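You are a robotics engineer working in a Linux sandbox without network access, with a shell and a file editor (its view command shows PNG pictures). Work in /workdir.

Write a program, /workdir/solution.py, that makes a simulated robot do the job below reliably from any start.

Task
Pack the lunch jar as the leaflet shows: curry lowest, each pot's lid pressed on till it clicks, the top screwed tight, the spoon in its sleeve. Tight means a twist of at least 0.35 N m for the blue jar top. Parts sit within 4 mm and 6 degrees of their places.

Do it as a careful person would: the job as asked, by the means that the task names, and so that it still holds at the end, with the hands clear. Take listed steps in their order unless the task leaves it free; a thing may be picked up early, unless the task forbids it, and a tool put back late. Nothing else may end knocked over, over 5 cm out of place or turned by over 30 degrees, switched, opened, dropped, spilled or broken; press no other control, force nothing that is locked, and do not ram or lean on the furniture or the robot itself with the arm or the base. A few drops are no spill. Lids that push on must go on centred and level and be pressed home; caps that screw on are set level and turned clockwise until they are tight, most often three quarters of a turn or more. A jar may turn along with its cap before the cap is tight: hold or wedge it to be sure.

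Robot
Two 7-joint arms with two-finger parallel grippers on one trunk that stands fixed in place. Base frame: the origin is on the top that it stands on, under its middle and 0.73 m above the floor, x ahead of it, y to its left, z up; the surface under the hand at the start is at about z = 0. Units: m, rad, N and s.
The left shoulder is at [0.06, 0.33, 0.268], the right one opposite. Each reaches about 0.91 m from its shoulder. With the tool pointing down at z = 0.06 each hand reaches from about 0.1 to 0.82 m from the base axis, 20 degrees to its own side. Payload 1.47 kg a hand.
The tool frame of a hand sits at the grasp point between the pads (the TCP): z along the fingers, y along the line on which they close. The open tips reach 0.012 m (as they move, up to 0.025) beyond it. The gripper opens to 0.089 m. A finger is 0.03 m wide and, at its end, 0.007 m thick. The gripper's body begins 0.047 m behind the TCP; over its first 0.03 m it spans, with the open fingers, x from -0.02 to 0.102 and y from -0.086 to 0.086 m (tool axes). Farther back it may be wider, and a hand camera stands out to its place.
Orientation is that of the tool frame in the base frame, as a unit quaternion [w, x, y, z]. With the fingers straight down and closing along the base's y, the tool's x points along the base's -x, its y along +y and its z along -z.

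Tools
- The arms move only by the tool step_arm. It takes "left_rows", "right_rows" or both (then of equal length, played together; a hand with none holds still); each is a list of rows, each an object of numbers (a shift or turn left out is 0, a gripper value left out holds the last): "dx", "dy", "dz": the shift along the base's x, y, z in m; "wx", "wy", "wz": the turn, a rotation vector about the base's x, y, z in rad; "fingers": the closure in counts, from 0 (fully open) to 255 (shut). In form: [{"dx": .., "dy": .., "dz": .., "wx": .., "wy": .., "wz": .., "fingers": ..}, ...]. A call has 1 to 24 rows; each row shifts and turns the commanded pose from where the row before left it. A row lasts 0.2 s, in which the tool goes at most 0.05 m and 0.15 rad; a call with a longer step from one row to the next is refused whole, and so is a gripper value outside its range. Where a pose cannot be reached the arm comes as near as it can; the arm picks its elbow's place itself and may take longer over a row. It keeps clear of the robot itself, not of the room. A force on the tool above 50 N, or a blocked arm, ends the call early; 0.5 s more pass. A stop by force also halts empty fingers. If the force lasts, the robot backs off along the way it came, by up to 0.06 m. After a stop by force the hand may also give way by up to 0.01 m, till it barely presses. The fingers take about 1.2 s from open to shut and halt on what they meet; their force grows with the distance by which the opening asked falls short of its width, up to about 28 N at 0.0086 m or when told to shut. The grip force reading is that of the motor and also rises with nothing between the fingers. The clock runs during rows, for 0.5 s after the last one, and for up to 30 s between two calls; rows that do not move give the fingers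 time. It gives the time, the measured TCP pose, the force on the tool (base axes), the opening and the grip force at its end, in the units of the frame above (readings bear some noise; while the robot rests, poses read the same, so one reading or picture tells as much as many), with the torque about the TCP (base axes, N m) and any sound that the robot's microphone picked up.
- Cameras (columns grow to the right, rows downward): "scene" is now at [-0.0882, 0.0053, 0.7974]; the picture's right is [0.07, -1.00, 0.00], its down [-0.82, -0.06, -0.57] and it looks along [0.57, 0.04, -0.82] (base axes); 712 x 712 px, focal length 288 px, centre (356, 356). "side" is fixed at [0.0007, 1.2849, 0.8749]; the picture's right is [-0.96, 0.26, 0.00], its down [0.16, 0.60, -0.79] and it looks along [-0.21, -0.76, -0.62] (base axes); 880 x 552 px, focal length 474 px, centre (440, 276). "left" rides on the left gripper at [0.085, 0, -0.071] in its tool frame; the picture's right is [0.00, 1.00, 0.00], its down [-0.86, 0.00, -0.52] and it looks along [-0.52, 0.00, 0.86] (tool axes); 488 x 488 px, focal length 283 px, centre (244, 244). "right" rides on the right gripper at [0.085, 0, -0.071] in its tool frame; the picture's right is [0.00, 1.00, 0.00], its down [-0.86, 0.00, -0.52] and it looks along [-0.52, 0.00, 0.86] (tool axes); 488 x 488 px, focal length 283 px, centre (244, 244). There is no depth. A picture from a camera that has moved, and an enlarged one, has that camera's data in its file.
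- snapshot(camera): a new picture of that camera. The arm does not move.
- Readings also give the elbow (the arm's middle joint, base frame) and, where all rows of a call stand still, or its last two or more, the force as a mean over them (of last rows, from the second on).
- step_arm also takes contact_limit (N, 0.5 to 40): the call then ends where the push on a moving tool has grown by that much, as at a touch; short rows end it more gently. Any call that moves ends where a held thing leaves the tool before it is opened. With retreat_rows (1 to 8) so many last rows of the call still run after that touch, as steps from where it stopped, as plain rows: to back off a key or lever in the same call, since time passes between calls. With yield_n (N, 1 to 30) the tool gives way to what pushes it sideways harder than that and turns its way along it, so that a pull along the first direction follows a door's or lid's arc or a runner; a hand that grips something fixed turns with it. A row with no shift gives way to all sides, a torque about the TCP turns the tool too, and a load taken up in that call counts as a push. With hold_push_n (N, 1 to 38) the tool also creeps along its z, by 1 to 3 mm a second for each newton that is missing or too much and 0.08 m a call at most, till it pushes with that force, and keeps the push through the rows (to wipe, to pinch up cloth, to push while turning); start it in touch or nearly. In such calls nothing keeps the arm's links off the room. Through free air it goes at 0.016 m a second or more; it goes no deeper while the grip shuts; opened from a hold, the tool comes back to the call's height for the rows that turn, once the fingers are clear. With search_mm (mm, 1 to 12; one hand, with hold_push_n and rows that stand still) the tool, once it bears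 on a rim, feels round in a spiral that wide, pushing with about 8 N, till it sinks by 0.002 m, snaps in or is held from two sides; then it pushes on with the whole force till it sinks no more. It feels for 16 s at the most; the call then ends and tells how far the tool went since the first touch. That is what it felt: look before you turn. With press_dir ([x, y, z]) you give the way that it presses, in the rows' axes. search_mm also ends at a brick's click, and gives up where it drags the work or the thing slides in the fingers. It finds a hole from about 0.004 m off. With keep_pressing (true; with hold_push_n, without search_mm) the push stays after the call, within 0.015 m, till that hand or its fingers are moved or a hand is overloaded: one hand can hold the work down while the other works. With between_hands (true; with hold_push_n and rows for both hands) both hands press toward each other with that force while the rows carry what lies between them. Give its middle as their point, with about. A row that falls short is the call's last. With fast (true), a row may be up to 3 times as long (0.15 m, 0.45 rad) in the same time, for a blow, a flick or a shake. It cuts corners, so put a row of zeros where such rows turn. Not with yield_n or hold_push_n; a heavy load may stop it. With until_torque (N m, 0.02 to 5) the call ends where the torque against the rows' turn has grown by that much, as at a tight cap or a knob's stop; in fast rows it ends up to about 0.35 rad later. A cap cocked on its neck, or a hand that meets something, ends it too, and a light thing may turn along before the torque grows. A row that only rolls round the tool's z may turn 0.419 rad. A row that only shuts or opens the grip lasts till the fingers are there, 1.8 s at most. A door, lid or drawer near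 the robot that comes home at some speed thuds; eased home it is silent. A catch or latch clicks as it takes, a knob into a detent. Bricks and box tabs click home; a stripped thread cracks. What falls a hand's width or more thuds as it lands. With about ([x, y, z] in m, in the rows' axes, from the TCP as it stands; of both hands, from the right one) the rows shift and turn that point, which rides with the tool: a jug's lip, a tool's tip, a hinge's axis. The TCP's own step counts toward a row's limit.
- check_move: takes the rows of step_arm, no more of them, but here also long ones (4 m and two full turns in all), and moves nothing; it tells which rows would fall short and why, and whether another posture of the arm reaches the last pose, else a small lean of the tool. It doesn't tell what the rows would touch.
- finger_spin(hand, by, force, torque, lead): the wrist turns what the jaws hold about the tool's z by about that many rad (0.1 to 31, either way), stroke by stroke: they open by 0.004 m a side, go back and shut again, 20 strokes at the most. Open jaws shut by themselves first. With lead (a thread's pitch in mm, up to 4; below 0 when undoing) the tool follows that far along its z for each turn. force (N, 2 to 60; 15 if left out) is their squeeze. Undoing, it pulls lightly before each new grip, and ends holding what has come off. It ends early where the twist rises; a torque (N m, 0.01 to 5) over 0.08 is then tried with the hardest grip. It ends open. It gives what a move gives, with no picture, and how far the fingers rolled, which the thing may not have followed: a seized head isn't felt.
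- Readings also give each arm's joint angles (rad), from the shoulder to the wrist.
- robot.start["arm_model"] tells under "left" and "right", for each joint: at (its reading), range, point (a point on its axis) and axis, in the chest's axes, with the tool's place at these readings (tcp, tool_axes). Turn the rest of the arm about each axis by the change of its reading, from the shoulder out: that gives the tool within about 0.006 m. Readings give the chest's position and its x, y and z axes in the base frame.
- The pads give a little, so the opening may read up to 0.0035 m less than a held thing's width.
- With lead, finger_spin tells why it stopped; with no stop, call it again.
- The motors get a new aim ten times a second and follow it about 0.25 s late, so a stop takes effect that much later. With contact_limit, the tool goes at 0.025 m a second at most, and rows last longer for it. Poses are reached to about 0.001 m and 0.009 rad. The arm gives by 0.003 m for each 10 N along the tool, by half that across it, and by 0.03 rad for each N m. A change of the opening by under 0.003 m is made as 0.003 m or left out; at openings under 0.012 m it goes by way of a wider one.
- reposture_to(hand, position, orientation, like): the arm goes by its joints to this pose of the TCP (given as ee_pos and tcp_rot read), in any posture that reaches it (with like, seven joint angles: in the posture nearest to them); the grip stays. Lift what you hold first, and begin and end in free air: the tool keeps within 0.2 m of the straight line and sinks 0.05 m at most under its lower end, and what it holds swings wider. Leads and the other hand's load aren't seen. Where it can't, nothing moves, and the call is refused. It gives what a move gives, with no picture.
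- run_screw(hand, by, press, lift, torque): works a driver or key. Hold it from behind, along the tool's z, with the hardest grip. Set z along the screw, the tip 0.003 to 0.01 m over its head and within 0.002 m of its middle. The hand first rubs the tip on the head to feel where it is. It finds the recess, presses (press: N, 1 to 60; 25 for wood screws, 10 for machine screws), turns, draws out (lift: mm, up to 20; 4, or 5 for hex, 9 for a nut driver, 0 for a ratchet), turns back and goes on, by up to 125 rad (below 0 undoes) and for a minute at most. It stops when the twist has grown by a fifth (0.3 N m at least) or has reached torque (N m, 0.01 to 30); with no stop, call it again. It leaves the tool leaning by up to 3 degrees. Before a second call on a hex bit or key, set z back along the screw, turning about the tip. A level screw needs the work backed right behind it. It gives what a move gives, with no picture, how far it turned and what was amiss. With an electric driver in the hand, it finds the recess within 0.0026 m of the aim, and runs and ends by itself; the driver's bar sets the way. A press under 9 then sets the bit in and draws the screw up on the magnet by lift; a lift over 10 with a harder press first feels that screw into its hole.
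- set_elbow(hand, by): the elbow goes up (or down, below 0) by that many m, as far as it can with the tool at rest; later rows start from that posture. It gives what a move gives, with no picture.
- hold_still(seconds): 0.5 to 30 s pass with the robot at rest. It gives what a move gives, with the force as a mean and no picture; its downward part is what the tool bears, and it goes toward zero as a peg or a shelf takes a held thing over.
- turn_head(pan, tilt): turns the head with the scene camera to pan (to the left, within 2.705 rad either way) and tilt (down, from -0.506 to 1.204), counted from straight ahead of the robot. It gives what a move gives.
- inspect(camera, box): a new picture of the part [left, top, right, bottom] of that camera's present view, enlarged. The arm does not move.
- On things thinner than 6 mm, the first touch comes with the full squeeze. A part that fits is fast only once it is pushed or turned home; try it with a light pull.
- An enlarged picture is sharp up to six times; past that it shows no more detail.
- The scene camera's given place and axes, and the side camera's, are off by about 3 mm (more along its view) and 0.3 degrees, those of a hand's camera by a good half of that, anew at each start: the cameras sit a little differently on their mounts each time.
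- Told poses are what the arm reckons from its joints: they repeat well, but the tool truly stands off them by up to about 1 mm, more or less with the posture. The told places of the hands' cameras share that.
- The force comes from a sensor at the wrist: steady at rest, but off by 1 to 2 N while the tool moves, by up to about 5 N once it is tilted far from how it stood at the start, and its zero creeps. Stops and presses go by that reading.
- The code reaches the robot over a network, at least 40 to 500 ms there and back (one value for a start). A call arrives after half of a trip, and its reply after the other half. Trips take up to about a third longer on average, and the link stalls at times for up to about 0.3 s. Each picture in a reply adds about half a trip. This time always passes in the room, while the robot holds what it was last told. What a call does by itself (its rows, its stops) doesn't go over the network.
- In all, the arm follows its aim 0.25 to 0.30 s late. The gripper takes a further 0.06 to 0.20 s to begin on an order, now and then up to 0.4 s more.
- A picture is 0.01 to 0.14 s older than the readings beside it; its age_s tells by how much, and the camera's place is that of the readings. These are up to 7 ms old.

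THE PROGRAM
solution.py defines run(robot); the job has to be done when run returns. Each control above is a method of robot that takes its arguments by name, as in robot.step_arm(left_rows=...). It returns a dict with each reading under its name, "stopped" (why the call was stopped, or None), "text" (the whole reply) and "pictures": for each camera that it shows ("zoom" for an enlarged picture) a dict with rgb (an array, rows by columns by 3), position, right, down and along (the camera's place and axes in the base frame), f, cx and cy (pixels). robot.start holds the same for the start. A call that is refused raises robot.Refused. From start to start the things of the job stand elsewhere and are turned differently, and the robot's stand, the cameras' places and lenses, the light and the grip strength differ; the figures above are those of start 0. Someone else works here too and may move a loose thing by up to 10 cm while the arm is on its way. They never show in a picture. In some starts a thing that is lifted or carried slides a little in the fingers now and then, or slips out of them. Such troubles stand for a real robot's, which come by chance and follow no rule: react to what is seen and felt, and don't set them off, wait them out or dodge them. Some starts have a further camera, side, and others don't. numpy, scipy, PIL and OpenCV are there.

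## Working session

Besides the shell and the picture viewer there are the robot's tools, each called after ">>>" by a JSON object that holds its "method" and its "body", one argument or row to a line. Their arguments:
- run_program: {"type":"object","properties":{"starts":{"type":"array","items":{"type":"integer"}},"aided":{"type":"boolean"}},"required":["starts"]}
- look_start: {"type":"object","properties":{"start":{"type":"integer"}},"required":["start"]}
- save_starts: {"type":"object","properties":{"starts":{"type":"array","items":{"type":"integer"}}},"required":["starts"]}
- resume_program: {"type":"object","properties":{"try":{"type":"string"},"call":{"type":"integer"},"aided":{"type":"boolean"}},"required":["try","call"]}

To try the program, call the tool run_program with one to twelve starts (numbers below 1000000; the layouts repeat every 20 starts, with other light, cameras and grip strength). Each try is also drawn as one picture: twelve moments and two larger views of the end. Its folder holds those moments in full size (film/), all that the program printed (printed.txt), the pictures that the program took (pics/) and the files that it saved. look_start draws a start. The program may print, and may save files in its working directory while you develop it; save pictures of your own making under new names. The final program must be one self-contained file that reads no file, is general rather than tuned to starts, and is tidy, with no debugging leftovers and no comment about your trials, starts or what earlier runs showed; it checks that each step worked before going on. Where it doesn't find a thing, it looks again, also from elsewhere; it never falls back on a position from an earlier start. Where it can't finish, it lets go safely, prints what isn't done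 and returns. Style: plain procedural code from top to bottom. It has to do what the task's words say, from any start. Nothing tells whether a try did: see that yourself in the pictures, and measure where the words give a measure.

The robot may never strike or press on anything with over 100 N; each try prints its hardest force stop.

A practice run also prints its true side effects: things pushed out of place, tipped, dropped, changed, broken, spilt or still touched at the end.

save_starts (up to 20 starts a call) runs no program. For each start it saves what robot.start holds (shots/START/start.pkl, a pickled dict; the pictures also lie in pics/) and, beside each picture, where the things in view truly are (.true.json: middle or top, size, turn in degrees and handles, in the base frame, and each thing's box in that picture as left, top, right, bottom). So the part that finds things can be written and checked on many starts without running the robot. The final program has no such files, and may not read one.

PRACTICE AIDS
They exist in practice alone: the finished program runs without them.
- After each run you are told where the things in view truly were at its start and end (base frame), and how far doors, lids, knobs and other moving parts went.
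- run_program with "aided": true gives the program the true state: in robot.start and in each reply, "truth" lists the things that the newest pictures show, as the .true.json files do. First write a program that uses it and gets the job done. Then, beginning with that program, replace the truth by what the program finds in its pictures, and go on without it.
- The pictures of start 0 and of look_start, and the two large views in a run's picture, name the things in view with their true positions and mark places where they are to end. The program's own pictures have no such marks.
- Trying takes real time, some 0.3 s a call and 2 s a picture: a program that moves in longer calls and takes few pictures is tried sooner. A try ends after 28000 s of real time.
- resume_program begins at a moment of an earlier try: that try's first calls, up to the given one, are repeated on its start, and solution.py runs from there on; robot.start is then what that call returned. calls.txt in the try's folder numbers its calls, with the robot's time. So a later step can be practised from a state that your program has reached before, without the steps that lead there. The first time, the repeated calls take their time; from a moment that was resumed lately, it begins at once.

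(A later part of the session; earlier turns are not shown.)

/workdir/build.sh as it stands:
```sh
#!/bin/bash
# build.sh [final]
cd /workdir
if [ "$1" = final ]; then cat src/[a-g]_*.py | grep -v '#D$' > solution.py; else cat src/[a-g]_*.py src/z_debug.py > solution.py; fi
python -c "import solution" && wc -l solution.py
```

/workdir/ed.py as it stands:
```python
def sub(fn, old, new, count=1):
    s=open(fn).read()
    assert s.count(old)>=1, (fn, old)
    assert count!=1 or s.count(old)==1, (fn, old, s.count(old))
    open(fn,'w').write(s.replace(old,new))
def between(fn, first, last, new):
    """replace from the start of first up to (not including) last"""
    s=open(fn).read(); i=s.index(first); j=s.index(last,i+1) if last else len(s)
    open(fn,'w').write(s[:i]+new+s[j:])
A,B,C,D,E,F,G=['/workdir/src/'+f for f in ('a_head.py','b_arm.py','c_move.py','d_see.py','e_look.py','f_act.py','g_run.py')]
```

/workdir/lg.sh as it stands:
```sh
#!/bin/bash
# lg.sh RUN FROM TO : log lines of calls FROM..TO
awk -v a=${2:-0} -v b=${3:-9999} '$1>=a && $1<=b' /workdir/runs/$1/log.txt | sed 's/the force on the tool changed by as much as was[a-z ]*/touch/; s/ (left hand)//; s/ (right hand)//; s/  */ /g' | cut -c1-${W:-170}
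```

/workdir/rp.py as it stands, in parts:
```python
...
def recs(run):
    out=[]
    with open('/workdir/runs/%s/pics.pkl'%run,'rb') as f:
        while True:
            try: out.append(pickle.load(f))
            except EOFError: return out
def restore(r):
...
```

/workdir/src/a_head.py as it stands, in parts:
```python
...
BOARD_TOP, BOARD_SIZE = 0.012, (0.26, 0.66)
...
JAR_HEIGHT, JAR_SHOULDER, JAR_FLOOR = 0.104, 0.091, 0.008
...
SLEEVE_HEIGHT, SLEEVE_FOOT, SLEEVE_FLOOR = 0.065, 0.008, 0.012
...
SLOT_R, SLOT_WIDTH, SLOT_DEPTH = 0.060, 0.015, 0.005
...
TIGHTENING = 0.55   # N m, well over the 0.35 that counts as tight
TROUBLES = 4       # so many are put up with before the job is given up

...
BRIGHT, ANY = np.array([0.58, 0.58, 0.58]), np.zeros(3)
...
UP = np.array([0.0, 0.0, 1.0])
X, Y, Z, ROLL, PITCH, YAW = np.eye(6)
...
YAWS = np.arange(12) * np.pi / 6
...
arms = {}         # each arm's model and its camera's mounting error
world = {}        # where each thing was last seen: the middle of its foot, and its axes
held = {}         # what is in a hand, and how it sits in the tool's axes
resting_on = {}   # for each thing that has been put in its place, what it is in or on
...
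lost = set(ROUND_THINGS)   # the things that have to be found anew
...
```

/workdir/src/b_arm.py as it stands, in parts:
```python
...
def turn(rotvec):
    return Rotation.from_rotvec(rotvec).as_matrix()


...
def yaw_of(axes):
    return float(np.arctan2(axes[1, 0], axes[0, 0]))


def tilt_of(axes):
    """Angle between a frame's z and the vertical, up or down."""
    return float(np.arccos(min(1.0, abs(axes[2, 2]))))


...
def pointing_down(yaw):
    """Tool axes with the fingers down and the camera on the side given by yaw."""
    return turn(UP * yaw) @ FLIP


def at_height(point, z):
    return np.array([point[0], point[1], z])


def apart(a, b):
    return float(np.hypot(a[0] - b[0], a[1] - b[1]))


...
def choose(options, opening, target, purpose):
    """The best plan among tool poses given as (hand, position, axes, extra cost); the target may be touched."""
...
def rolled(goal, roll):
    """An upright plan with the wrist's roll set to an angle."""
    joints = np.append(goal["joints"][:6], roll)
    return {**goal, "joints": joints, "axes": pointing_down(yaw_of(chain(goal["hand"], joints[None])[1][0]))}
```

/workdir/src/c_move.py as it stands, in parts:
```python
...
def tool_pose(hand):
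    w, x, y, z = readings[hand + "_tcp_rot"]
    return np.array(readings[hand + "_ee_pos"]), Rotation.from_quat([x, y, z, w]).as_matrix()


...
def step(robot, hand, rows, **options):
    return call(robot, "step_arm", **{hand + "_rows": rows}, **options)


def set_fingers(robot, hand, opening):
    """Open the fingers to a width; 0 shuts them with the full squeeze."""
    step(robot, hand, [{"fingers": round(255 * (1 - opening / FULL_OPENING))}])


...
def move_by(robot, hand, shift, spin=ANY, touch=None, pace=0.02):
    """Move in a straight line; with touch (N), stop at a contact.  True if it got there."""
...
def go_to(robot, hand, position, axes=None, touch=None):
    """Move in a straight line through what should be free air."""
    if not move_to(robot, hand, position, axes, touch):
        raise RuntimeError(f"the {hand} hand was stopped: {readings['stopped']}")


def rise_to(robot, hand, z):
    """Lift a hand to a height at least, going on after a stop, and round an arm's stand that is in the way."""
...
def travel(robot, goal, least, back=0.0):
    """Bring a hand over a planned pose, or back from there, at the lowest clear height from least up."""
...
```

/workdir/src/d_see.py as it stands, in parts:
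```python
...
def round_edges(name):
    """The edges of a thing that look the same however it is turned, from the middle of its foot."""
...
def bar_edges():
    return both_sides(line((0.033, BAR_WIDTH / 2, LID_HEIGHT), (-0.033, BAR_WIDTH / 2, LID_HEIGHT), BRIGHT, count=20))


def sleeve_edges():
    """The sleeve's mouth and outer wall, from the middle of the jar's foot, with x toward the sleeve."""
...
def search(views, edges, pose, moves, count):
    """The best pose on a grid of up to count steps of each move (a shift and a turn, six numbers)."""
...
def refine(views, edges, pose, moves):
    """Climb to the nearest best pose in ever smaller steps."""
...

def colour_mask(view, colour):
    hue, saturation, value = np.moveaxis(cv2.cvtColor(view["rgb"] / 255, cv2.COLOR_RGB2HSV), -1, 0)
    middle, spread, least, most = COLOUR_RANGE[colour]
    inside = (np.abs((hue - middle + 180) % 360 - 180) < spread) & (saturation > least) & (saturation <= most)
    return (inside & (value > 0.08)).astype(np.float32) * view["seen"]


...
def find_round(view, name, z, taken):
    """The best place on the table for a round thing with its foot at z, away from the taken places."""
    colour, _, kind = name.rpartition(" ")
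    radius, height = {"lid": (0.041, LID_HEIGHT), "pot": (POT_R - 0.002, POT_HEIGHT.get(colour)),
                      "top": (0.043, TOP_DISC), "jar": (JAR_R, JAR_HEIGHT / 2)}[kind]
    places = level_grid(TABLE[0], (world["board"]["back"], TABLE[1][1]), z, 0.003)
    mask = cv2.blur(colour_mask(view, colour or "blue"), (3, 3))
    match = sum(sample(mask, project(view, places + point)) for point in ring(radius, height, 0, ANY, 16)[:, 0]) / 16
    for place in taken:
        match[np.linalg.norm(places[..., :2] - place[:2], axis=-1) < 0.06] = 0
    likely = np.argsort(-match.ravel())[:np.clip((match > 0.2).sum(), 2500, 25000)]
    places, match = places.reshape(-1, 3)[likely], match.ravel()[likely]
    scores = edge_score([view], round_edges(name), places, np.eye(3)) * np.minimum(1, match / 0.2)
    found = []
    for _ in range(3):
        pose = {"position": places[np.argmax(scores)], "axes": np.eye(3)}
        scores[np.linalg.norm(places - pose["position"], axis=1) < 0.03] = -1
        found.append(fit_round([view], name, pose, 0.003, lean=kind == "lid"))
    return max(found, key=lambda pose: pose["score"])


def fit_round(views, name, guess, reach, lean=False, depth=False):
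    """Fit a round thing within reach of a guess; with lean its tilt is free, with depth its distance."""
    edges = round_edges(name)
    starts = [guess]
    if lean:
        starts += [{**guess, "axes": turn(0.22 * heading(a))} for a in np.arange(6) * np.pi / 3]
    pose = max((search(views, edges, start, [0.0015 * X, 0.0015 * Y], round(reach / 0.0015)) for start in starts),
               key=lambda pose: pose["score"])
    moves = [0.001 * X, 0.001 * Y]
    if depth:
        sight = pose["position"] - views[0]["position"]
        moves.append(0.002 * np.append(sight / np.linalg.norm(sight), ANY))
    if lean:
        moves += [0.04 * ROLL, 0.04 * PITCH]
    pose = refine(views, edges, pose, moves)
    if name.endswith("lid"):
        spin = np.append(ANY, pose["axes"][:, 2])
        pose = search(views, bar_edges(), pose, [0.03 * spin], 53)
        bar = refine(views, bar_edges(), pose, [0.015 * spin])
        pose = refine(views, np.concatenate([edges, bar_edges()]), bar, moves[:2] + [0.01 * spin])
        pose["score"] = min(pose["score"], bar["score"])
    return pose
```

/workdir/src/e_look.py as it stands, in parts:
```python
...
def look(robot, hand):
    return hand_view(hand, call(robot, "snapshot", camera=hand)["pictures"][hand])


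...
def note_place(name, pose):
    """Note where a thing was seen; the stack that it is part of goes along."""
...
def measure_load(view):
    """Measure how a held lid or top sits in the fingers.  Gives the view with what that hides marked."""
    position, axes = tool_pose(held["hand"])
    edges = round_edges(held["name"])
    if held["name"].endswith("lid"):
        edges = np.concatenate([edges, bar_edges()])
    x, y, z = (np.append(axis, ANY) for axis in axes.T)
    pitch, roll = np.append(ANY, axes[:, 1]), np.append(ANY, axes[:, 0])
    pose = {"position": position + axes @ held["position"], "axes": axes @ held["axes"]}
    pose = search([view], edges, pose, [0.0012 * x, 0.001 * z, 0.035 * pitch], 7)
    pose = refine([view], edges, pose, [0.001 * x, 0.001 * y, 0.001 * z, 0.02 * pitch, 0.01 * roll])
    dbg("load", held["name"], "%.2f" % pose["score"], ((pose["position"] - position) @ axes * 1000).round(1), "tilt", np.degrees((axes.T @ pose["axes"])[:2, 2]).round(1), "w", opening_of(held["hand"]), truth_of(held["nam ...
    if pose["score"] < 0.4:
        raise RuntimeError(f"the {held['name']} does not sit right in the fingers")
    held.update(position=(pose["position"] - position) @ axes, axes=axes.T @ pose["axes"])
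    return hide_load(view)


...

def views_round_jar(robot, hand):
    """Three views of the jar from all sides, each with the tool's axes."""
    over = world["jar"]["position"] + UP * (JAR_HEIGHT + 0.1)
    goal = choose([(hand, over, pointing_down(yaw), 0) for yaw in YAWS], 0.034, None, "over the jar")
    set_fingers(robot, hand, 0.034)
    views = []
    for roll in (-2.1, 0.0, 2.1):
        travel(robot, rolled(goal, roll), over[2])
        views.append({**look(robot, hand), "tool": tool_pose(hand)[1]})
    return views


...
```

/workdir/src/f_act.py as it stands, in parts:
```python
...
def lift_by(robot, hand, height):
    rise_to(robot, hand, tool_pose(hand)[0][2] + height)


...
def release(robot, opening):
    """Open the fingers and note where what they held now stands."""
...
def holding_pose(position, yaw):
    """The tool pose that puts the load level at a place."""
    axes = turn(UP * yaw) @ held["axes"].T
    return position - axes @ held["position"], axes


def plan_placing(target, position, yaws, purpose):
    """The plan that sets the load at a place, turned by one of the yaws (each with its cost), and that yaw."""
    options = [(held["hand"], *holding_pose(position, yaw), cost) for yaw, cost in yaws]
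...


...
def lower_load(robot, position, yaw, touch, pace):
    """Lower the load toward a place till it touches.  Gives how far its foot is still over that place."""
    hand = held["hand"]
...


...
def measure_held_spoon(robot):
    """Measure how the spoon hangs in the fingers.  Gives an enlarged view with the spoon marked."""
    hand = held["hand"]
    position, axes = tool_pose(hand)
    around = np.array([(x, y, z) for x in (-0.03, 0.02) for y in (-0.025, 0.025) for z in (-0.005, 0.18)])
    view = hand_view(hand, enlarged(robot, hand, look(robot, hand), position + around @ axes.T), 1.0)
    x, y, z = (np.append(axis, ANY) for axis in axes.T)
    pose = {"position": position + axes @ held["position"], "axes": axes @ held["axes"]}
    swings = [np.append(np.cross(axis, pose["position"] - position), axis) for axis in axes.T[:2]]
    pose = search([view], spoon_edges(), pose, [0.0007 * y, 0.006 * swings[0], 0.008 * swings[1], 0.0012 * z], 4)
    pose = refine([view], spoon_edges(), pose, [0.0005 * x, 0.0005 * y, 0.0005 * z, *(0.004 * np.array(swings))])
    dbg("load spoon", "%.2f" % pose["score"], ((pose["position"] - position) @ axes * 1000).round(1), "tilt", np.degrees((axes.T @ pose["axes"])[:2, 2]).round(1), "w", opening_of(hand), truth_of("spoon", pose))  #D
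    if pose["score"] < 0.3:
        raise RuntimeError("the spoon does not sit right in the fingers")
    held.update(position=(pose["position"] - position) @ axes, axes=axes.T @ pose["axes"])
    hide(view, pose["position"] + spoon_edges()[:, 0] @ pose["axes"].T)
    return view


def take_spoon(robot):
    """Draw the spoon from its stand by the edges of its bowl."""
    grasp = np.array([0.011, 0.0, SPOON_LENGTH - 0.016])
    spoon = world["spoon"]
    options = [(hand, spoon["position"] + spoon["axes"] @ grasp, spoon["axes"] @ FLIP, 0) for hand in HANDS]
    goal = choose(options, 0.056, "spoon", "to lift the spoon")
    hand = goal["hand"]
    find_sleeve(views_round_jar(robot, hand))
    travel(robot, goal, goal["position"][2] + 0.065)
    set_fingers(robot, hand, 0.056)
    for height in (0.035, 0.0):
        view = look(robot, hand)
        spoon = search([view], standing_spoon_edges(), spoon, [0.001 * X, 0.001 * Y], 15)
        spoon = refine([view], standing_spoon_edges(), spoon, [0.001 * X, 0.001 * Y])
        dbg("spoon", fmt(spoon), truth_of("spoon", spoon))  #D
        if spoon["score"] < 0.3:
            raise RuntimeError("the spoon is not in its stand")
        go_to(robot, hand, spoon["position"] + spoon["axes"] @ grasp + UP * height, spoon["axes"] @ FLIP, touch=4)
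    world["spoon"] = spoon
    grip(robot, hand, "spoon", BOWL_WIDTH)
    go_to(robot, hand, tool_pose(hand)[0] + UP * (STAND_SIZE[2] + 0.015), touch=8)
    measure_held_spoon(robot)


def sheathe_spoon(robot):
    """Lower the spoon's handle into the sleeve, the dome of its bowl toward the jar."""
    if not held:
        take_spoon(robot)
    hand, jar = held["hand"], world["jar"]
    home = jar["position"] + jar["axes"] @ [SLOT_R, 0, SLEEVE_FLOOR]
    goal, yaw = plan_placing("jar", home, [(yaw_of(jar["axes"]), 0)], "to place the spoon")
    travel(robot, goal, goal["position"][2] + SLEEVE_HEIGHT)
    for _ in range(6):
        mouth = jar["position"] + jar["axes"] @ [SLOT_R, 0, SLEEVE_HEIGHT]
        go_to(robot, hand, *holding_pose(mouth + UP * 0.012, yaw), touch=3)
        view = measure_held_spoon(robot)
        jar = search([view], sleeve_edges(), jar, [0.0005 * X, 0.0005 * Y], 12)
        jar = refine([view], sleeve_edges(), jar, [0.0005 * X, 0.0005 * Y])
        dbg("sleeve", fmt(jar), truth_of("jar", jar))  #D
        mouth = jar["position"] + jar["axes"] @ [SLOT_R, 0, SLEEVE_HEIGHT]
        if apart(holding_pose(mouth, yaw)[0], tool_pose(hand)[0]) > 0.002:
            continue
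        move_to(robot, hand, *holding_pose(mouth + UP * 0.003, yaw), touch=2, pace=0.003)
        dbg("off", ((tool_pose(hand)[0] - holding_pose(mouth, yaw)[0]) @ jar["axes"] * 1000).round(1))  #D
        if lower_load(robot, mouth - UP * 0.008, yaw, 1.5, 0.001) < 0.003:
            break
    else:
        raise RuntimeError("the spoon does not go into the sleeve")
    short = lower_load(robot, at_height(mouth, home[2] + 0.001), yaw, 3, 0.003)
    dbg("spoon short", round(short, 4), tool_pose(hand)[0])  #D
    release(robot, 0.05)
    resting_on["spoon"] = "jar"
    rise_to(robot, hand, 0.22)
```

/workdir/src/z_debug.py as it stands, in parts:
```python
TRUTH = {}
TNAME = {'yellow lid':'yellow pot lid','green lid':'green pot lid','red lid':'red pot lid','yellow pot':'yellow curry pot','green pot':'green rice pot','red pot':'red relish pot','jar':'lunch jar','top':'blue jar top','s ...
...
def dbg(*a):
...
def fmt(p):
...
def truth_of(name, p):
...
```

View /tmp/a.png

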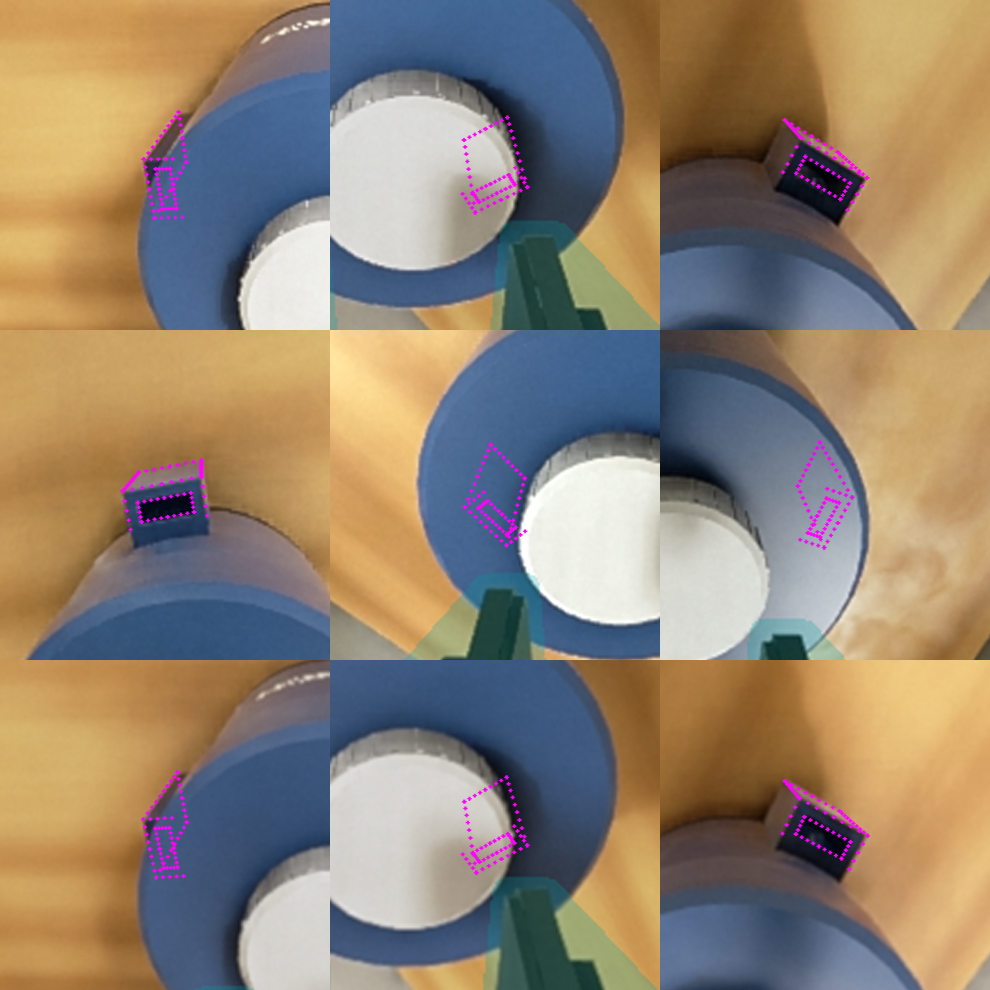

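```bash
cd /workdir && cat > t22.py <<'EOF'
import rp
from rp import *
rp.dbg=lambda *a:None
from multiprocessing import Pool
def one(run):
    out=[]
    R=recs(run); log=[l.split() for l in open('runs/%s/log.txt'%run)]
    ns={int(l[0]) for l in log if len(l)>3 and l[2]=='load' and l[3]!='spoon'}
    for r in R:
        if r['n'] not in ns or not r['held']: continue
        view=restore(r); t=TRUTH.get(TNAME[held['name']])
        if not t: continue
        position, axes = tool_pose(held["hand"])
        edges = round_edges(held["name"])
        if held["name"].endswith("lid"): edges = np.concatenate([edges, bar_edges()])
        x, y, z = (np.append(axis, ANY) for axis in axes.T)
        pitch, roll = np.append(ANY, axes[:, 1]), np.append(ANY, axes[:, 0])
        p0 = {"position": position + axes @ held["position"], "axes": axes @ held["axes"]}
        mv=[0.001 * x, 0.001 * y, 0.001 * z, 0.02 * pitch, 0.01 * roll]
        a = refine([view],edges,search([view], edges, p0, [0.0012 * x, 0.001 * z, 0.035 * pitch], 7),mv)
        c=[refine([view],edges,search([view], edges, {**p0,'axes':turn(axes[:,1]*k)@p0['axes']}, [0.0012 * x, 0.001 * z], 7),mv) for k in (0,-.07,.07,-.14,.14,-.21,.21)]
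        b=max(c,key=lambda p:p['score'])
        def e(p):
            half=.007 if held['name'].endswith('lid') else .0265
            return '%.2f tilt %.1f err %s'%(p['score'],np.degrees(tilt_of(p['axes'])),((p['position']+p['axes'][:,2]*half-t['centre'])*1e3).round(1))
        da=abs(np.degrees(tilt_of(a['axes']))-t['tilt']); db=abs(np.degrees(tilt_of(b['axes']))-t['tilt'])
        out.append((da,db,'%s %d %s true %d | %s | %s'%(run,r['n'],held['name'],t['tilt'],e(a),e(b))))
    return out
runs=[os.path.basename(p) for p in sorted(glob.glob('runs/02[46]_*'))] if (os:=__import__('os')) else 0
with Pool(8) as P: res=sum(P.map(one,runs),[])
print(len(res),np.mean([r[0] for r in res]),np.mean([r[1] for r in res]))
for r in res:
    if max(r[:2])>1.7: print(r[2])
EOF
nproc; time python t22.py
```

```text
2
145 0.5873357877682759 0.4815720838929947
024_start114 156 red lid true 0 | 0.81 tilt 4.3 err [-1.2 -1.3  2.2] | 0.99 tilt 0.9 err [-0.7 -1.3  0.4]
026_start112 123 green lid true 0 | 0.69 tilt 6.1 err [-1.6  1.1  0.8] | 0.77 tilt 0.2 err [-0.9  1.1  0.7]
026_start112 125 green lid true 6 | 0.69 tilt 0.6 err [-1.4  0.8  0.5] | 0.76 tilt 6.4 err [-0.7  0.8  0.3]
026_start114 194 top true 0 | 0.38 tilt 6.9 err [ 2.1  6.6 18.7] | 0.34 tilt 5.6 err [ 2.8  8.4 21.2]
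real	1m22.268s
user	2m36.068s
sys	0m5.590s
```

```bash
cd /workdir && ./lg.sh 026_start114 188 200; cat > /tmp/e3.py <<'EOF'
from ed import *
between(E,'''    pose = {"position": position + axes @ held["position"], "axes": axes @ held["axes"]}
    pose = search([view], edges, pose, [0.0012 * x, 0.001 * z, 0.035''','''    dbg("load", held''','''    fits = []
    for tipped in 0.07 * np.arange(-3, 4):
        pose = {"position": position + axes @ held["position"], "axes": turn(tipped * axes[:, 1]) @ axes @ held["axes"]}
        pose = search([view], edges, pose, [0.0012 * x, 0.001 * z], 7)
        fits.append(refine([view], edges, pose, [0.001 * x, 0.001 * y, 0.001 * z, 0.02 * pitch, 0.01 * roll]))
    pose = best_of(fits)
''')
sub(D,'def colour_mask','''def best_of(poses):
    return max(poses, key=lambda pose: pose["score"])


def colour_mask''')
sub(D,'return max(found, key=lambda pose: pose["score"])','return best_of(found)')
sub(D,'''    pose = max((search(views, edges, start, [0.0015 * X, 0.0015 * Y], round(reach / 0.0015)) for start in starts),
               key=lambda pose: pose["score"])
''','''    pose = best_of(search(views, edges, start, [0.0015 * X, 0.0015 * Y], round(reach / 0.0015)) for start in starts)
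''')
between(E,'def views_round_jar',None,'''def plan_over_jar(hand, yaws):
    """A plan for a hand's camera to look down on the jar from one of some sides, each with its cost."""
    over = world["jar"]["position"] + UP * (JAR_HEIGHT + 0.1)
    return choose([(hand, over, pointing_down(yaw), cost) for yaw, cost in yaws], 0.034, None, "over the jar")


def calibrate(robot, hand):
    """Find how a hand's camera sits on its mount: the jar must be at one place in views from all sides."""
    goal = plan_over_jar(hand, [(yaw, 0) for yaw in YAWS])
    set_fingers(robot, hand, 0.034)
    views = []
    for roll in (-2.1, 0.0, 2.1):
        travel(robot, rolled(goal, roll), goal["position"][2])
        views.append({**look(robot, hand), "tool": tool_pose(hand)[1]})
    poses = [fit_round([view], "jar", world["jar"], 0.018, depth=True) for view in views]
    terms = np.vstack([np.hstack([np.eye(3)[:, :2], view["tool"]]) for view in views])
    places = np.concatenate([pose["position"] - UP * BOARD_TOP for pose in poses])
    solved = np.linalg.lstsq(terms, places, rcond=None)[0]
    dbg("calibrate", hand, (solved * 1000).round(1), "res %.2f" % (1000 * np.abs(terms @ solved - places).max()))  #D
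    if min(pose["score"] for pose in poses) < 0.5 or np.abs(terms @ solved - places).max() > 0.0015:
        lost.add("jar")
        raise RuntimeError("the jar is not where it was")
    arms[hand].update({"lens error": solved[2:], "calibrated": True})
    note_place("jar", {"position": at_height(solved, BOARD_TOP)})
    views = [{**view, "position": view["position"] - view["tool"] @ solved[2:]} for view in views]
    world["jar"]["axes"] = search(views, sleeve_edges(), world["jar"], [0.015 * YAW], 210)["axes"]
    dbg("sleeve", fmt(search(views, sleeve_edges(), world["jar"], [0.015 * YAW], 0)), truth_of("jar", world["jar"]))  #D


def find_sleeve(robot, hand):
    """Measure which way the jar's sleeve points: from where it last showed, then from other sides."""
    jar, fits = world["jar"], []
    set_fingers(robot, hand, 0.034)
    for turned in (0.0, 1.05, -1.05, 2.1, -2.1, 3.15):
        goal = plan_over_jar(hand, [(yaw_of(jar["axes"]) + turned + off, 10 * abs(off)) for off in (0.0, -0.3, 0.3)])
        travel(robot, goal, goal["position"][2])
        view = look(robot, hand)
        pose = search([view], sleeve_edges(), jar, [0.015 * YAW], 210)
        outward = np.append(pose["axes"][:, 0], ANY)
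        fits.append(refine([view], sleeve_edges(), pose, [0.0005 * outward, 0.005 * YAW]))
        dbg("sleeve", fmt(fits[-1]), truth_of("jar", fits[-1]))  #D
        if fits[-1]["score"] > 0.45:
            break
    if best_of(fits)["score"] < 0.3:
        lost.add("top")
        raise RuntimeError("the jar's sleeve is not to be seen")
    jar["axes"] = best_of(fits)["axes"]
''')
sub(F,'find_sleeve(views_round_jar(robot, hand))','find_sleeve(robot, hand)')
between(F,'def sheathe_spoon',None,'''def in_sleeve(height):
    """A point on the sleeve's axis, at a height over the jar's foot."""
    return world["jar"]["position"] + world["jar"]["axes"] @ [SLOT_R, 0, height]


def sheathe_spoon(robot):
    """Lower the spoon's handle into the sleeve, the dome of its bowl toward the jar; feel for the slot if need be."""
    if not held:
        take_spoon(robot)
    hand, yaws = held["hand"], [(yaw_of(world["jar"]["axes"]), 0)]
    goal, yaw = plan_placing("jar", in_sleeve(SLEEVE_FLOOR), yaws, "to place the spoon")
    travel(robot, goal, goal["position"][2] + SLEEVE_HEIGHT + 0.01)
    for _ in range(6):
        go_to(robot, hand, *holding_pose(in_sleeve(SLEEVE_HEIGHT + 0.022), yaw), touch=3)
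        view = measure_held_spoon(robot)
        jar = search([view], sleeve_edges(), world["jar"], [0.0005 * X, 0.0005 * Y], 14)
        jar = refine([view], sleeve_edges(), jar, [0.0005 * X, 0.0005 * Y])
        dbg("sleeve", fmt(jar), truth_of("jar", jar))  #D
        if jar["score"] < 0.3:
            lost.add("top")
            raise RuntimeError("the jar is not where it was")
        note_place("jar", jar)
        if apart(holding_pose(in_sleeve(0.0), yaw)[0], tool_pose(hand)[0]) > 0.002:
            continue
        lower_load(robot, in_sleeve(SLEEVE_HEIGHT + 0.004), yaw, 2, 0.003)
        if not move_by(robot, hand, -UP * 0.012, touch=1.5, pace=0.001):
            step(robot, hand, [{}] * 4, hold_push_n=2, search_mm=3)
        short = tool_pose(hand)[0][2] - holding_pose(in_sleeve(SLEEVE_FLOOR), yaw)[0][2]
        dbg("spoon short", round(short, 4))  #D
        if short < SLEEVE_HEIGHT - SLEEVE_FLOOR - 0.006:
            move_by(robot, hand, -UP * short, touch=3, pace=0.003)
            break
        lift_by(robot, hand, 0.01)
    dbg("spoon short", round(tool_pose(hand)[0][2] - holding_pose(in_sleeve(SLEEVE_FLOOR), yaw)[0][2], 4))  #D
    if tool_pose(hand)[0][2] > holding_pose(in_sleeve(SLEEVE_FLOOR + 0.02), yaw)[0][2]:
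        raise RuntimeError("the spoon does not go into the sleeve")
    release(robot, 0.05)
    resting_on["spoon"] = "jar"
    rise_to(robot, hand, 0.22)
''')
sub(A,'TROUBLES = 4  ','TROUBLES = 6  ')
EOF
python /tmp/e3.py; ./build.sh
```

```text
188 293s measure top [ 0.3966 -0.1772 0.0134] yaw 0.0 tilt 0.0 score 1.01 moved [0.6 1.9 1.4] | err [1.6 0.8 0.9] true yaw 115 tilt 0
190 296s measure top [ 0.3966 -0.1769 0.0137] yaw 0.0 tilt 0.0 score 1.04 moved [-0. 0.4 0.3] | err [1.6 1.1 1.2] true yaw 115 tilt 0
194 302s load top 0.38 [ 1.3 0.7 73.5] tilt [6.4 1.8] w 0.0476 | err [ 2.1 6.6 18.7] true yaw 117 tilt 0
194 302s TROUBLE the top does not sit right in the fingers
195 303s step_arm ['stopped in row 1: the held thing left the tool; the commanded pose '] [0.3963, -0.1763, 0.109] [0.1, -0.3, -0.5] 0.0
195 303s TROUBLE the top slipped from the fingers
1318 solution.py
```

>>> {"method": "run_program", "body": {
  "starts": [101,103,104,109,110,111,113,115],
  "aided": true
}}

```text
start 101: the program ran to its end; ended at 524 s after 278 calls; force stops 0; side effects: none; picture: runs/029_start101/film.png
truly, at the start (base frame, m): lunch jar middle [0.339, -0.062, 0.064], turned -165.0 degrees; yellow curry pot middle [0.235, 0.075, 0.032], turned -90.0 degrees; green rice pot middle [0.415, 0.067, 0.03], turned 93.0 degrees; red relish pot middle [0.235, -0.195, 0.025], turned -90.0 degrees; lunch spoon middle [0.365, -0.314, 0.076], turned -90.0 degrees; yellow pot lid middle [0.245, 0.252, 0.019], turned 58.0 degrees; green pot lid middle [0.414, 0.243, 0.019], turned -91.0 degrees; red pot lid middle [0.267, -0.351, 0.019], turned 6.0 degrees; blue jar top middle [0.391, -0.198, 0.039], turned -84.0 degrees; lunch jar leaflet middle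 [0.577, 0.17, 0.133], turned -90.0 degrees; beech board middle [0.3, -0.05, 0.021], turned -90.0 degrees; hand mill leaflet middle [0.577, -0.27, 0.133], turned -90.0 degrees
truly, at the end (base frame, m): lunch jar middle [0.339, -0.061, 0.064], turned -164.0 degrees; yellow curry pot middle [0.346, -0.059, 0.04], turned -134.0 degrees; green rice pot middle [0.347, -0.059, 0.082], turned 44.0 degrees; red relish pot middle [0.347, -0.058, 0.118], turned 46.0 degrees; lunch spoon middle [0.288, -0.076, 0.088], turned -164.0 degrees; yellow pot lid middle [0.346, -0.059, 0.057], turned 16.0 degrees; green pot lid middle [0.347, -0.059, 0.098], turned -164.0 degrees; red pot lid middle [0.347, -0.058, 0.128], turned -164.0 degrees; blue jar top middle [0.346, -0.059, 0.131], turned -18.0 degrees
Trouble: the top caught on the jar's rim

start 103: the program ran to its end; ended at 440 s after 272 calls; force stops 0; side effects: none; picture: runs/029_start103/film.png
truly, at the start (base frame, m): lunch jar middle [0.313, 0.042, 0.064], turned -90.0 degrees; yellow curry pot middle [0.283, 0.174, 0.032], turned -90.0 degrees; green rice pot middle [0.448, 0.077, 0.03], turned -123.0 degrees; red relish pot middle [0.283, -0.096, 0.025], turned -90.0 degrees; lunch spoon middle [0.413, -0.215, 0.076], turned -90.0 degrees; yellow pot lid middle [0.266, 0.316, 0.019], turned -124.0 degrees; green pot lid middle [0.443, 0.361, 0.019], turned -137.0 degrees; red pot lid middle [0.236, -0.262, 0.019], turned -139.0 degrees; blue jar top middle [0.413, -0.096, 0.039], turned -90.0 degrees; lunch jar leaflet middle [0.627, 0.27, 0.133], turned -90.0 degrees; beech board middle [0.348, 0.049, 0.021], turned -90.0 degrees; hand mill leaflet middle [0.627, -0.17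, 0.133], turned -90.0 degrees
truly, at the end (base frame, m): lunch jar middle [0.314, 0.044, 0.064], turned -92.0 degrees; yellow curry pot middle [0.314, 0.05, 0.04], turned -94.0 degrees; green rice pot middle [0.314, 0.05, 0.083], turned 103.0 degrees; red relish pot middle [0.314, 0.05, 0.119], turned -117.0 degrees; lunch spoon middle [0.312, -0.01, 0.088], turned -92.0 degrees; yellow pot lid middle [0.314, 0.05, 0.058], turned -104.0 degrees; green pot lid middle [0.314, 0.05, 0.099], turned 65.0 degrees; red pot lid middle [0.314, 0.05, 0.13], turned 53.0 degrees; blue jar top middle [0.314, 0.051, 0.131], turned -49.0 degrees

start 104: the program ran to its end; ended at 496 s after 269 calls; force stops 0; side effects: none; picture: runs/029_start104/film.png
truly, at the start (base frame, m): lunch jar middle [0.265, 0.043, 0.064], turned -90.0 degrees; yellow curry pot middle [0.235, 0.175, 0.032], turned -90.0 degrees; green rice pot middle [0.398, 0.194, 0.03], turned -52.0 degrees; red relish pot middle [0.235, -0.095, 0.025], turned -90.0 degrees; lunch spoon middle [0.365, -0.214, 0.076], turned -90.0 degrees; yellow pot lid middle [0.228, 0.311, 0.019], turned 86.0 degrees; green pot lid middle [0.345, 0.334, 0.019], turned 12.0 degrees; red pot lid middle [0.24, -0.253, 0.019], turned -141.0 degrees; blue jar top middle [0.365, -0.095, 0.039], turned -90.0 degrees; lunch jar leaflet middle [0.577, 0.27, 0.133], turned -90.0 degrees; hand mill leaflet middle [0.577, -0.17, 0.133], turned -90.0 degrees; beech board middle [0.3, 0.05, 0.021], turned -90.0 degrees
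truly, at the end (base frame, m): lunch jar middle [0.264, 0.044, 0.064], turned -92.0 degrees; green rice pot middle [0.266, 0.051, 0.082], turned -85.0 degrees; red relish pot middle [0.266, 0.052, 0.117], turned -62.0 degrees; lunch spoon middle [0.262, -0.007, 0.088], turned -92.0 degrees; yellow pot lid middle [0.265, 0.052, 0.057], turned 88.0 degrees; green pot lid middle [0.266, 0.051, 0.097], turned -92.0 degrees; red pot lid middle [0.266, 0.052, 0.127], turned -92.0 degrees; blue jar top middle [0.265, 0.051, 0.131], turned -61.0 degrees

start 109: the program ran to its end; ended at 500 s after 299 calls; force stops 0; side effects: none; picture: runs/029_start109/film.png
truly, at the start (base frame, m): lunch jar middle [0.265, 0.093, 0.064], turned -90.0 degrees; yellow curry pot middle [0.235, 0.225, 0.032], turned -90.0 degrees; green rice pot middle [0.4, 0.202, 0.03], turned -145.0 degrees; red relish pot middle [0.235, -0.045, 0.025], turned -90.0 degrees; lunch spoon middle [0.365, -0.164, 0.076], turned -90.0 degrees; yellow pot lid middle [0.201, 0.408, 0.019], turned -54.0 degrees; green pot lid middle [0.341, 0.417, 0.019], turned -61.0 degrees; red pot lid middle [0.272, -0.182, 0.019], turned -69.0 degrees; blue jar top middle [0.365, -0.045, 0.039], turned -90.0 degrees; hand mill leaflet middle [0.577, -0.12, 0.133], turned -90.0 degrees; lunch jar leaflet middle [0.577, 0.32, 0.133], turned -90.0 degrees; beech board middle [0.3, 0.1, 0.021], turned -90.0 degrees
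truly, at the end (base frame, m): lunch jar middle [0.266, 0.092, 0.064], turned -91.0 degrees; yellow curry pot middle [0.266, 0.1, 0.04], turned -92.0 degrees; green rice pot middle [0.266, 0.099, 0.082], turned -117.0 degrees; red relish pot middle [0.266, 0.1, 0.117], turned -122.0 degrees; lunch spoon middle [0.264, 0.039, 0.088], turned -91.0 degrees; yellow pot lid middle [0.266, 0.1, 0.057], turned -92.0 degrees; green pot lid middle [0.266, 0.099, 0.097], turned -92.0 degrees; red pot lid middle [0.266, 0.1, 0.127], turned -92.0 degrees; blue jar top middle [0.266, 0.099, 0.131], turned -91.0 degrees
Trouble: the red lid slipped from the fingers
Trouble: the top is not where it was

start 110: the program ran to its end; ended at 770 s after 352 calls; force stops 0; side effects: none; picture: runs/029_start110/film.png
truly, at the start (base frame, m): lunch jar middle [0.343, -0.048, 0.064], turned -87.0 degrees; yellow curry pot middle [0.283, 0.092, 0.032], turned -89.0 degrees; green rice pot middle [0.413, 0.094, 0.03], turned -89.0 degrees; red relish pot middle [0.287, -0.178, 0.025], turned -89.0 degrees; lunch spoon middle [0.419, -0.296, 0.076], turned -89.0 degrees; yellow pot lid middle [0.282, 0.217, 0.019], turned -89.0 degrees; green pot lid middle [0.432, 0.249, 0.019], turned 108.0 degrees; red pot lid middle [0.216, -0.301, 0.017], turned -121.0 degrees; blue jar top middle [0.417, -0.176, 0.039], turned -89.0 degrees; lunch jar leaflet middle [0.611, 0.186, 0.133], turned -92.0 degrees; beech board middle [0.35, -0.032, 0.021], turned -89.0 degrees; hand mill leaflet middle [0.627, -0.27, 0.133], turned -90.0 degrees
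truly, at the end (base frame, m): lunch jar middle [0.342, -0.047, 0.064], turned -90.0 degrees; yellow curry pot middle [0.342, -0.041, 0.04], turned 146.0 degrees; green rice pot middle [0.342, -0.041, 0.083], turned -156.0 degrees; red relish pot middle [0.343, -0.04, 0.118], turned 28.0 degrees; lunch spoon middle [0.17, -0.399, 0.003], turned 16.0 degrees; green pot lid middle [0.342, -0.041, 0.098], turned 90.0 degrees; red pot lid middle [0.343, -0.04, 0.128], turned -90.0 degrees; blue jar top middle [0.342, -0.04, 0.131], turned -59.0 degrees
Trouble: the top slipped from the fingers
Trouble: the top slipped from the fingers
Trouble: the spoon slipped from the fingers
Trouble: the spoon is not in its stand
Trouble: the spoon is not in its stand
Trouble: the spoon is not in its stand
Not done: put the spoon in its sleeve

start 111: the program ran to its end; ended at 494 s after 301 calls; force stops 0; side effects: none; picture: runs/029_start111/film.png
truly, at the start (base frame, m): lunch jar middle [0.338, 0.064, 0.064], turned 8.0 degrees; yellow curry pot middle [0.289, 0.185, 0.032], turned -90.0 degrees; green rice pot middle [0.419, 0.184, 0.03], turned -90.0 degrees; red relish pot middle [0.287, -0.085, 0.025], turned -90.0 degrees; lunch spoon middle [0.416, -0.206, 0.076], turned -90.0 degrees; yellow pot lid middle [0.266, 0.341, 0.019], turned 140.0 degrees; green pot lid middle [0.404, 0.305, 0.019], turned 166.0 degrees; red pot lid middle [0.212, -0.213, 0.017], turned 23.0 degrees; blue jar top middle [0.417, -0.086, 0.039], turned -90.0 degrees; beech board middle [0.353, 0.059, 0.021], turned -90.0 degrees; hand mill leaflet middle [0.627, -0.17, 0.133], turned -90.0 degrees; lunch jar leaflet middle [0.625, 0.299, 0.133], turned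 -88.0 degrees
truly, at the end (base frame, m): lunch jar middle [0.338, 0.065, 0.064], turned 10.0 degrees; yellow curry pot middle [0.332, 0.064, 0.04], turned 160.0 degrees; green rice pot middle [0.331, 0.064, 0.082], turned -50.0 degrees; red relish pot middle [0.332, 0.063, 0.117], turned -110.0 degrees; lunch spoon middle [0.391, 0.074, 0.088], turned 10.0 degrees; yellow pot lid middle [0.332, 0.064, 0.057], turned 10.0 degrees; green pot lid middle [0.331, 0.064, 0.097], turned -170.0 degrees; red pot lid middle [0.332, 0.064, 0.128], turned 10.0 degrees; blue jar top middle [0.331, 0.064, 0.131], turned -87.0 degrees
Trouble: the green lid is not where it was
Trouble: the green lid is not where it was
Trouble: the green lid is not where it was

start 113: the program ran to its end; ended at 532 s after 298 calls; force stops 0; side effects: none; picture: runs/029_start113/film.png
truly, at the start (base frame, m): lunch jar middle [0.265, 0.043, 0.064], turned -90.0 degrees; yellow curry pot middle [0.235, 0.175, 0.032], turned -90.0 degrees; green rice pot middle [0.381, 0.116, 0.03], turned 86.0 degrees; red relish pot middle [0.235, -0.095, 0.025], turned -90.0 degrees; lunch spoon middle [0.365, -0.214, 0.076], turned -90.0 degrees; yellow pot lid middle [0.22, 0.279, 0.019], turned 87.0 degrees; green pot lid middle [0.338, 0.297, 0.019], turned 93.0 degrees; red pot lid middle [0.223, -0.231, 0.019], turned -68.0 degrees; blue jar top middle [0.365, -0.095, 0.039], turned -90.0 degrees; lunch jar leaflet middle [0.566, 0.277, 0.133], turned -87.0 degrees; hand mill leaflet middle [0.577, -0.17, 0.133], turned -90.0 degrees; beech board middle [0.3, 0.05, 0.021], turned -90.0 degrees
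truly, at the end (base frame, m): lunch jar middle [0.265, 0.044, 0.064], turned -92.0 degrees; yellow curry pot middle [0.266, 0.052, 0.04], turned -92.0 degrees; green rice pot middle [0.265, 0.052, 0.082], turned 54.0 degrees; red relish pot middle [0.265, 0.051, 0.117], turned -61.0 degrees; lunch spoon middle [0.263, -0.009, 0.088], turned -92.0 degrees; yellow pot lid middle [0.266, 0.052, 0.057], turned 88.0 degrees; green pot lid middle [0.265, 0.052, 0.097], turned 88.0 degrees; red pot lid middle [0.265, 0.051, 0.127], turned 88.0 degrees; blue jar top middle [0.265, 0.051, 0.131], turned -57.0 degrees
Trouble: the green lid slipped from the fingers
Trouble: the red lid is not where it was

start 115: the program ran to its end; ended at 646 s after 316 calls; force stops 0; side effects: none; picture: runs/029_start115/film.png
truly, at the start (base frame, m): lunch jar middle [0.314, -0.05, 0.064], turned -88.0 degrees; yellow curry pot middle [0.281, 0.081, 0.032], turned -88.0 degrees; green rice pot middle [0.446, 0.035, 0.03], turned 13.0 degrees; red relish pot middle [0.288, -0.189, 0.025], turned -88.0 degrees; lunch spoon middle [0.421, -0.305, 0.076], turned -88.0 degrees; yellow pot lid middle [0.205, 0.191, 0.017], turned 81.0 degrees; green pot lid middle [0.349, 0.255, 0.019], turned -174.0 degrees; red pot lid middle [0.253, -0.362, 0.019], turned -106.0 degrees; blue jar top middle [0.453, -0.124, 0.039], turned -168.0 degrees; beech board middle [0.349, -0.042, 0.021], turned -88.0 degrees; lunch jar leaflet middle [0.63, 0.182, 0.133], turned -89.0 degrees; hand mill leaflet middle [0.627, -0.27, 0.133], turned -90.0 degrees
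truly, at the end (base frame, m): lunch jar middle [0.315, -0.049, 0.064], turned -90.0 degrees; yellow curry pot middle [0.315, -0.041, 0.04], turned -119.0 degrees; green rice pot middle [0.315, -0.042, 0.082], turned -18.0 degrees; red relish pot middle [0.316, -0.042, 0.117], turned -89.0 degrees; lunch spoon middle [0.315, -0.103, 0.088], turned -89.0 degrees; yellow pot lid middle [0.315, -0.041, 0.057], turned -90.0 degrees; green pot lid middle [0.315, -0.042, 0.097], turned 90.0 degrees; red pot lid middle [0.316, -0.042, 0.127], turned -90.0 degrees; blue jar top middle [0.315, -0.042, 0.131], turned -103.0 degrees
Trouble: the right hand was stopped: right hand out of reach, approached as far as the arm can
Trouble: the right hand was stopped: right hand out of reach, approached as far as the arm can
Trouble: the top caught on the jar's rim
```

```bash
cd /workdir; for s in 101 115; do echo == $s; n=$(grep -m1 "top caught" runs/029_start$s/log.txt | cut -d' ' -f1); ./lg.sh 029_start$s $((n-12)) $((n+22)); done; echo; grep -B4 -A1 "out of reach" runs/029_start115/log.txt | cut -c1-200 | head -20
```

```text
== 101
190 343s measure top [ 0.3918 -0.1978 0.0131] yaw 0.0 tilt 0.0 score 0.91 moved [-0.5 0.2 -0.6] | err [0.8 0.2 0.6] true yaw -84 tilt 0
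194 349s load top 0.93 [-1.6 -0.3 59.9] tilt [0.6 0.6] w 0.048 | err [ 0.8 -0.5 2. ] true yaw -84 tilt 0
194 349s plan to place the top right 0.1 [ 0.76 -0.17 0. 2.4 -0.02 0.93 1.29] tilt 1
197 354s load top 0.94 [-0.8 -0.4 59.9] tilt [0.5 0.5] w 0.048 | err [0.4 0.4 1.7] true yaw -54 tilt 1
197 354s measure red lid [ 0.3477 -0.0588 0.121 ] yaw 15.1 tilt 4.3 score 0.87 moved [ 1.6 -0. 0.3] | err [ 1.2 0.4 -0. ] true yaw -165 tilt 0
200 359s load top 0.92 [-1.8 -0.1 59.6] tilt [0.8 0.7] w 0.048 | err [-0.2 0.5 1. ] true yaw -53 tilt 1
200 359s measure jar [ 0.347 -0.0602 0.012 ] yaw 0.0 tilt 0.0 score 0.62 moved [-0.4 -0.9 0. ] | err [ 1.2 -0. 0. ] true yaw -165 tilt 0
202 364s step_arm ['stopped in row 7: touch'] [0.3485, -0.0602, 0.1769] [0.4, 0.2, -3.0] 0.048
202 364s top short 0.0053 [ 0.3485 -0.0602 0.1769]
202 364s TROUBLE the top caught on the jar's rim
206 367s found red lid [ 0.4443 -0.1867 0.121 ] yaw -20.9 tilt 5.5 score 0.23 | err [ 97.8 -128.3 -0. ] true yaw -165 tilt 0
206 367s plan to place the top right 0.1 [ 0.76 -0.18 0. 2.4 -0.02 0.91 0.77] tilt 1
209 371s load top 0.96 [-1.1 -0.1 59.4] tilt [0.5 0.7] w 0.048 | err [ 0.9 -0.1 1.5] true yaw -24 tilt 1
209 371s measure red lid [ 0.3478 -0.0581 0.121 ] yaw 15.4 tilt 3.5 score 1.01 moved [0.5 1.6 0. ] | err [ 1.4 0.9 -0. ] true yaw -165 tilt 0
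212 377s load top 0.94 [-1.7 -0.4 59.5] tilt [0.8 0.5] w 0.048 | err [0.2 0.2 1.6] true yaw -24 tilt 1
212 377s measure jar [ 0.3469 -0.0591 0.012 ] yaw 0.0 tilt 0.0 score 0.57 moved [-0.6 -0.5 0. ] | err [1.1 1.1 0. ] true yaw -165 tilt 0
214 383s step_arm ['stopped in row 9: touch'] [0.3474, -0.0599, 0.1739] [0.5, -1.9, -3.1] 0.048
214 383s top short 0.0023 [ 0.3474 -0.0599 0.1739]
216 385s plan to turn the top right 0.0 [ 0.76 -0.18 0. 2.4 -0. 0.92 0.76] tilt 0
220 392s measure top [ 0.3463 -0.0601 0.1136] yaw 0.0 tilt 0.0 score 0.94 moved [-0.5 -1. 1.6] | err [0.3 0.9 1.1] true yaw -24 tilt 0
222 395s measure top [ 0.3468 -0.0601 0.1134] yaw 0.0 tilt 0.0 score 0.95 moved [ 0.4 0. -0.2] | err [0.8 0.9 0.9] true yaw -24 tilt 0
== 115
225 448s load top 0.95 [-0.1 -0.3 60.1] tilt [-0.2 0.1] w 0.0473 | err [-0.4 -0.1 1.7] true yaw -168 tilt 0
225 448s plan to place the top right 0.2 [ 0.84 -0.22 0. 2.44 0. 0.92 1.89] tilt 0
228 453s load top 0.89 [ 0. 0.4 60.3] tilt [-0.2 0.3] w 0.0473 | err [-0.1 0.2 2.1] true yaw -138 tilt 0
228 453s measure red lid [ 0.3152 -0.0434 0.1197] yaw -88.6 tilt 3.1 score 0.77 moved [ 0.8 -1.3 0. ] | err [-0.2 -0.3 -0.3] true yaw -88 tilt 0
231 459s load top 0.89 [-0.3 0.4 60.1] tilt [0.3 0.1] w 0.0473 | err [-0.2 -0.3 2. ] true yaw -137 tilt 0
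231 459s measure jar [ 0.3136 -0.044 0.012 ] yaw 0.0 tilt 0.0 score 0.51 moved [-1.9 -0.1 0. ] | err [-0.2 -1. 0. ] true yaw -88 tilt 0
233 461s load top 0.90 [-0.5 0.7 61.2] tilt [ 0.4 -0. ] w 0.0473 | err [-0.8 -0.5 1.8] true yaw -138 tilt 1
233 461s measure jar [ 0.3144 -0.0435 0.012 ] yaw 0.0 tilt 0.0 score 0.47 moved [0.7 0.5 0. ] | err [ 0.6 -0.5 0. ] true yaw -88 tilt 0
235 467s step_arm ['stopped in row 7: touch'] [0.3146, -0.0433, 0.177] [-0.6, 0.2, -3.9] 0.0473
235 467s top short 0.0038 [ 0.3146 -0.0433 0.177 ]
235 467s TROUBLE the top caught on the jar's rim
239 470s found red lid [ 0.5071 -0.3375 0.1197] yaw -59.5 tilt 16.7 score 0.04 | err [ 190.5 -295.7 -0.6] true yaw -88 tilt 0
239 470s plan to place the top right 0.1 [ 0.85 -0.22 0. 2.44 -0.01 0.92 1.38] tilt 0
242 476s load top 0.89 [-0. 0.6 60.6] tilt [-0. 0.1] w 0.0473 | err [-1. -0.3 1.8] true yaw -108 tilt 1
242 476s measure red lid [ 0.3151 -0.0431 0.1201] yaw -89.6 tilt 4.6 score 0.59 moved [ 1.1 -0. 0.4] | err [-0.4 -0.3 0.1] true yaw -88 tilt 0
245 481s load top 0.88 [-0.9 0.6 61. ] tilt [0.3 0.1] w 0.0473 | err [-1.3 -0.6 1.5] true yaw -108 tilt 0
245 481s measure jar [ 0.314 -0.0435 0.012 ] yaw 0.0 tilt 0.0 score 0.59 moved [-1.5 0. 0. ] | err [-0.8 -0.5 0. ] true yaw -88 tilt 0
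247 488s step_arm ['stopped in row 8: touch'] [0.3146, -0.0434, 0.1747] [-2.9, -1.4, -4.1] 0.0473
247 488s top short 0.0017 [ 0.3146 -0.0434 0.1747]
249 491s plan to turn the top right 0.1 [ 0.84 -0.22 0. 2.44 0. 0.92 1.37] tilt 0
253 499s measure top [ 0.3136 -0.0434 0.1146] yaw 0.0 tilt 0.0 score 0.93 moved [-0.4 0.1 2.6] | err [-0.4 0.6 2.1] true yaw -108 tilt 0
255 502s measure top [ 0.3135 -0.0432 0.1144] yaw 0.0 tilt 0.0 score 0.94 moved [-0.1 0.2 -0.2] | err [-0.5 0.8 1.9] true yaw -108 tilt 0

21 43s calibrate left [314.1 -44.   -0.2  -0.6   2. ] res 0.14
21 43s sleeve [ 0.3141 -0.044   0.012 ] yaw -88.5 tilt 0.0 score 0.49 | err [ 0.3 -0.9  0. ] true yaw -88 tilt 0
21 43s plan to lift the yellow lid right 3.7 [ 0.85  0.56  0.6   1.98 -0.91  0.82  0.64] tilt 18
26 54s measure yellow lid [0.2062 0.1907 0.0114] yaw 80.6 tilt 15.2 score 1.03 moved [-2.2  1.9 -0.6] | err [-0.6 -0.3  1.2] true yaw 81 tilt 15
27 58s TROUBLE the right hand was stopped: right hand out of reach, approached as far as the arm can
35 68s found top [ 0.4509 -0.1249  0.012 ] yaw 0.0 tilt 0.0 score 1.02 | err [-2.1 -0.9 -0.5] true yaw -168 tilt 0
--
35 68s found red pot [ 0.2864 -0.1887  0.012 ] yaw 0.0 tilt 0.0 score 0.79 | err [-1.6  0.3  0. ] true yaw -88 tilt 0
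35 68s found yellow pot [0.2809 0.0792 0.012 ] yaw 0.0 tilt 0.0 score 0.75 | err [-0.1 -1.8  0. ] true yaw -88 tilt 0
35 68s plan to lift the yellow lid right 4.0 [ 0.85  0.56  0.6   1.98 -0.91  0.82 -2.5 ] tilt 18
38 78s measure yellow lid [0.2056 0.1904 0.0106] yaw 80.8 tilt 14.6 score 0.97 moved [-2.9  1.5 -1.4] | err [-1.2 -0.8  0.4] true yaw 81 tilt 15
39 82s TROUBLE the right hand was stopped: right hand out of reach, approached as far as the arm can
45 89s found top [ 0.4508 -0.1249  0.012 ] yaw 0.0 tilt 0.0 score 1.02 | err [-2.2 -0.9 -0.5] true yaw -168 tilt 0
```

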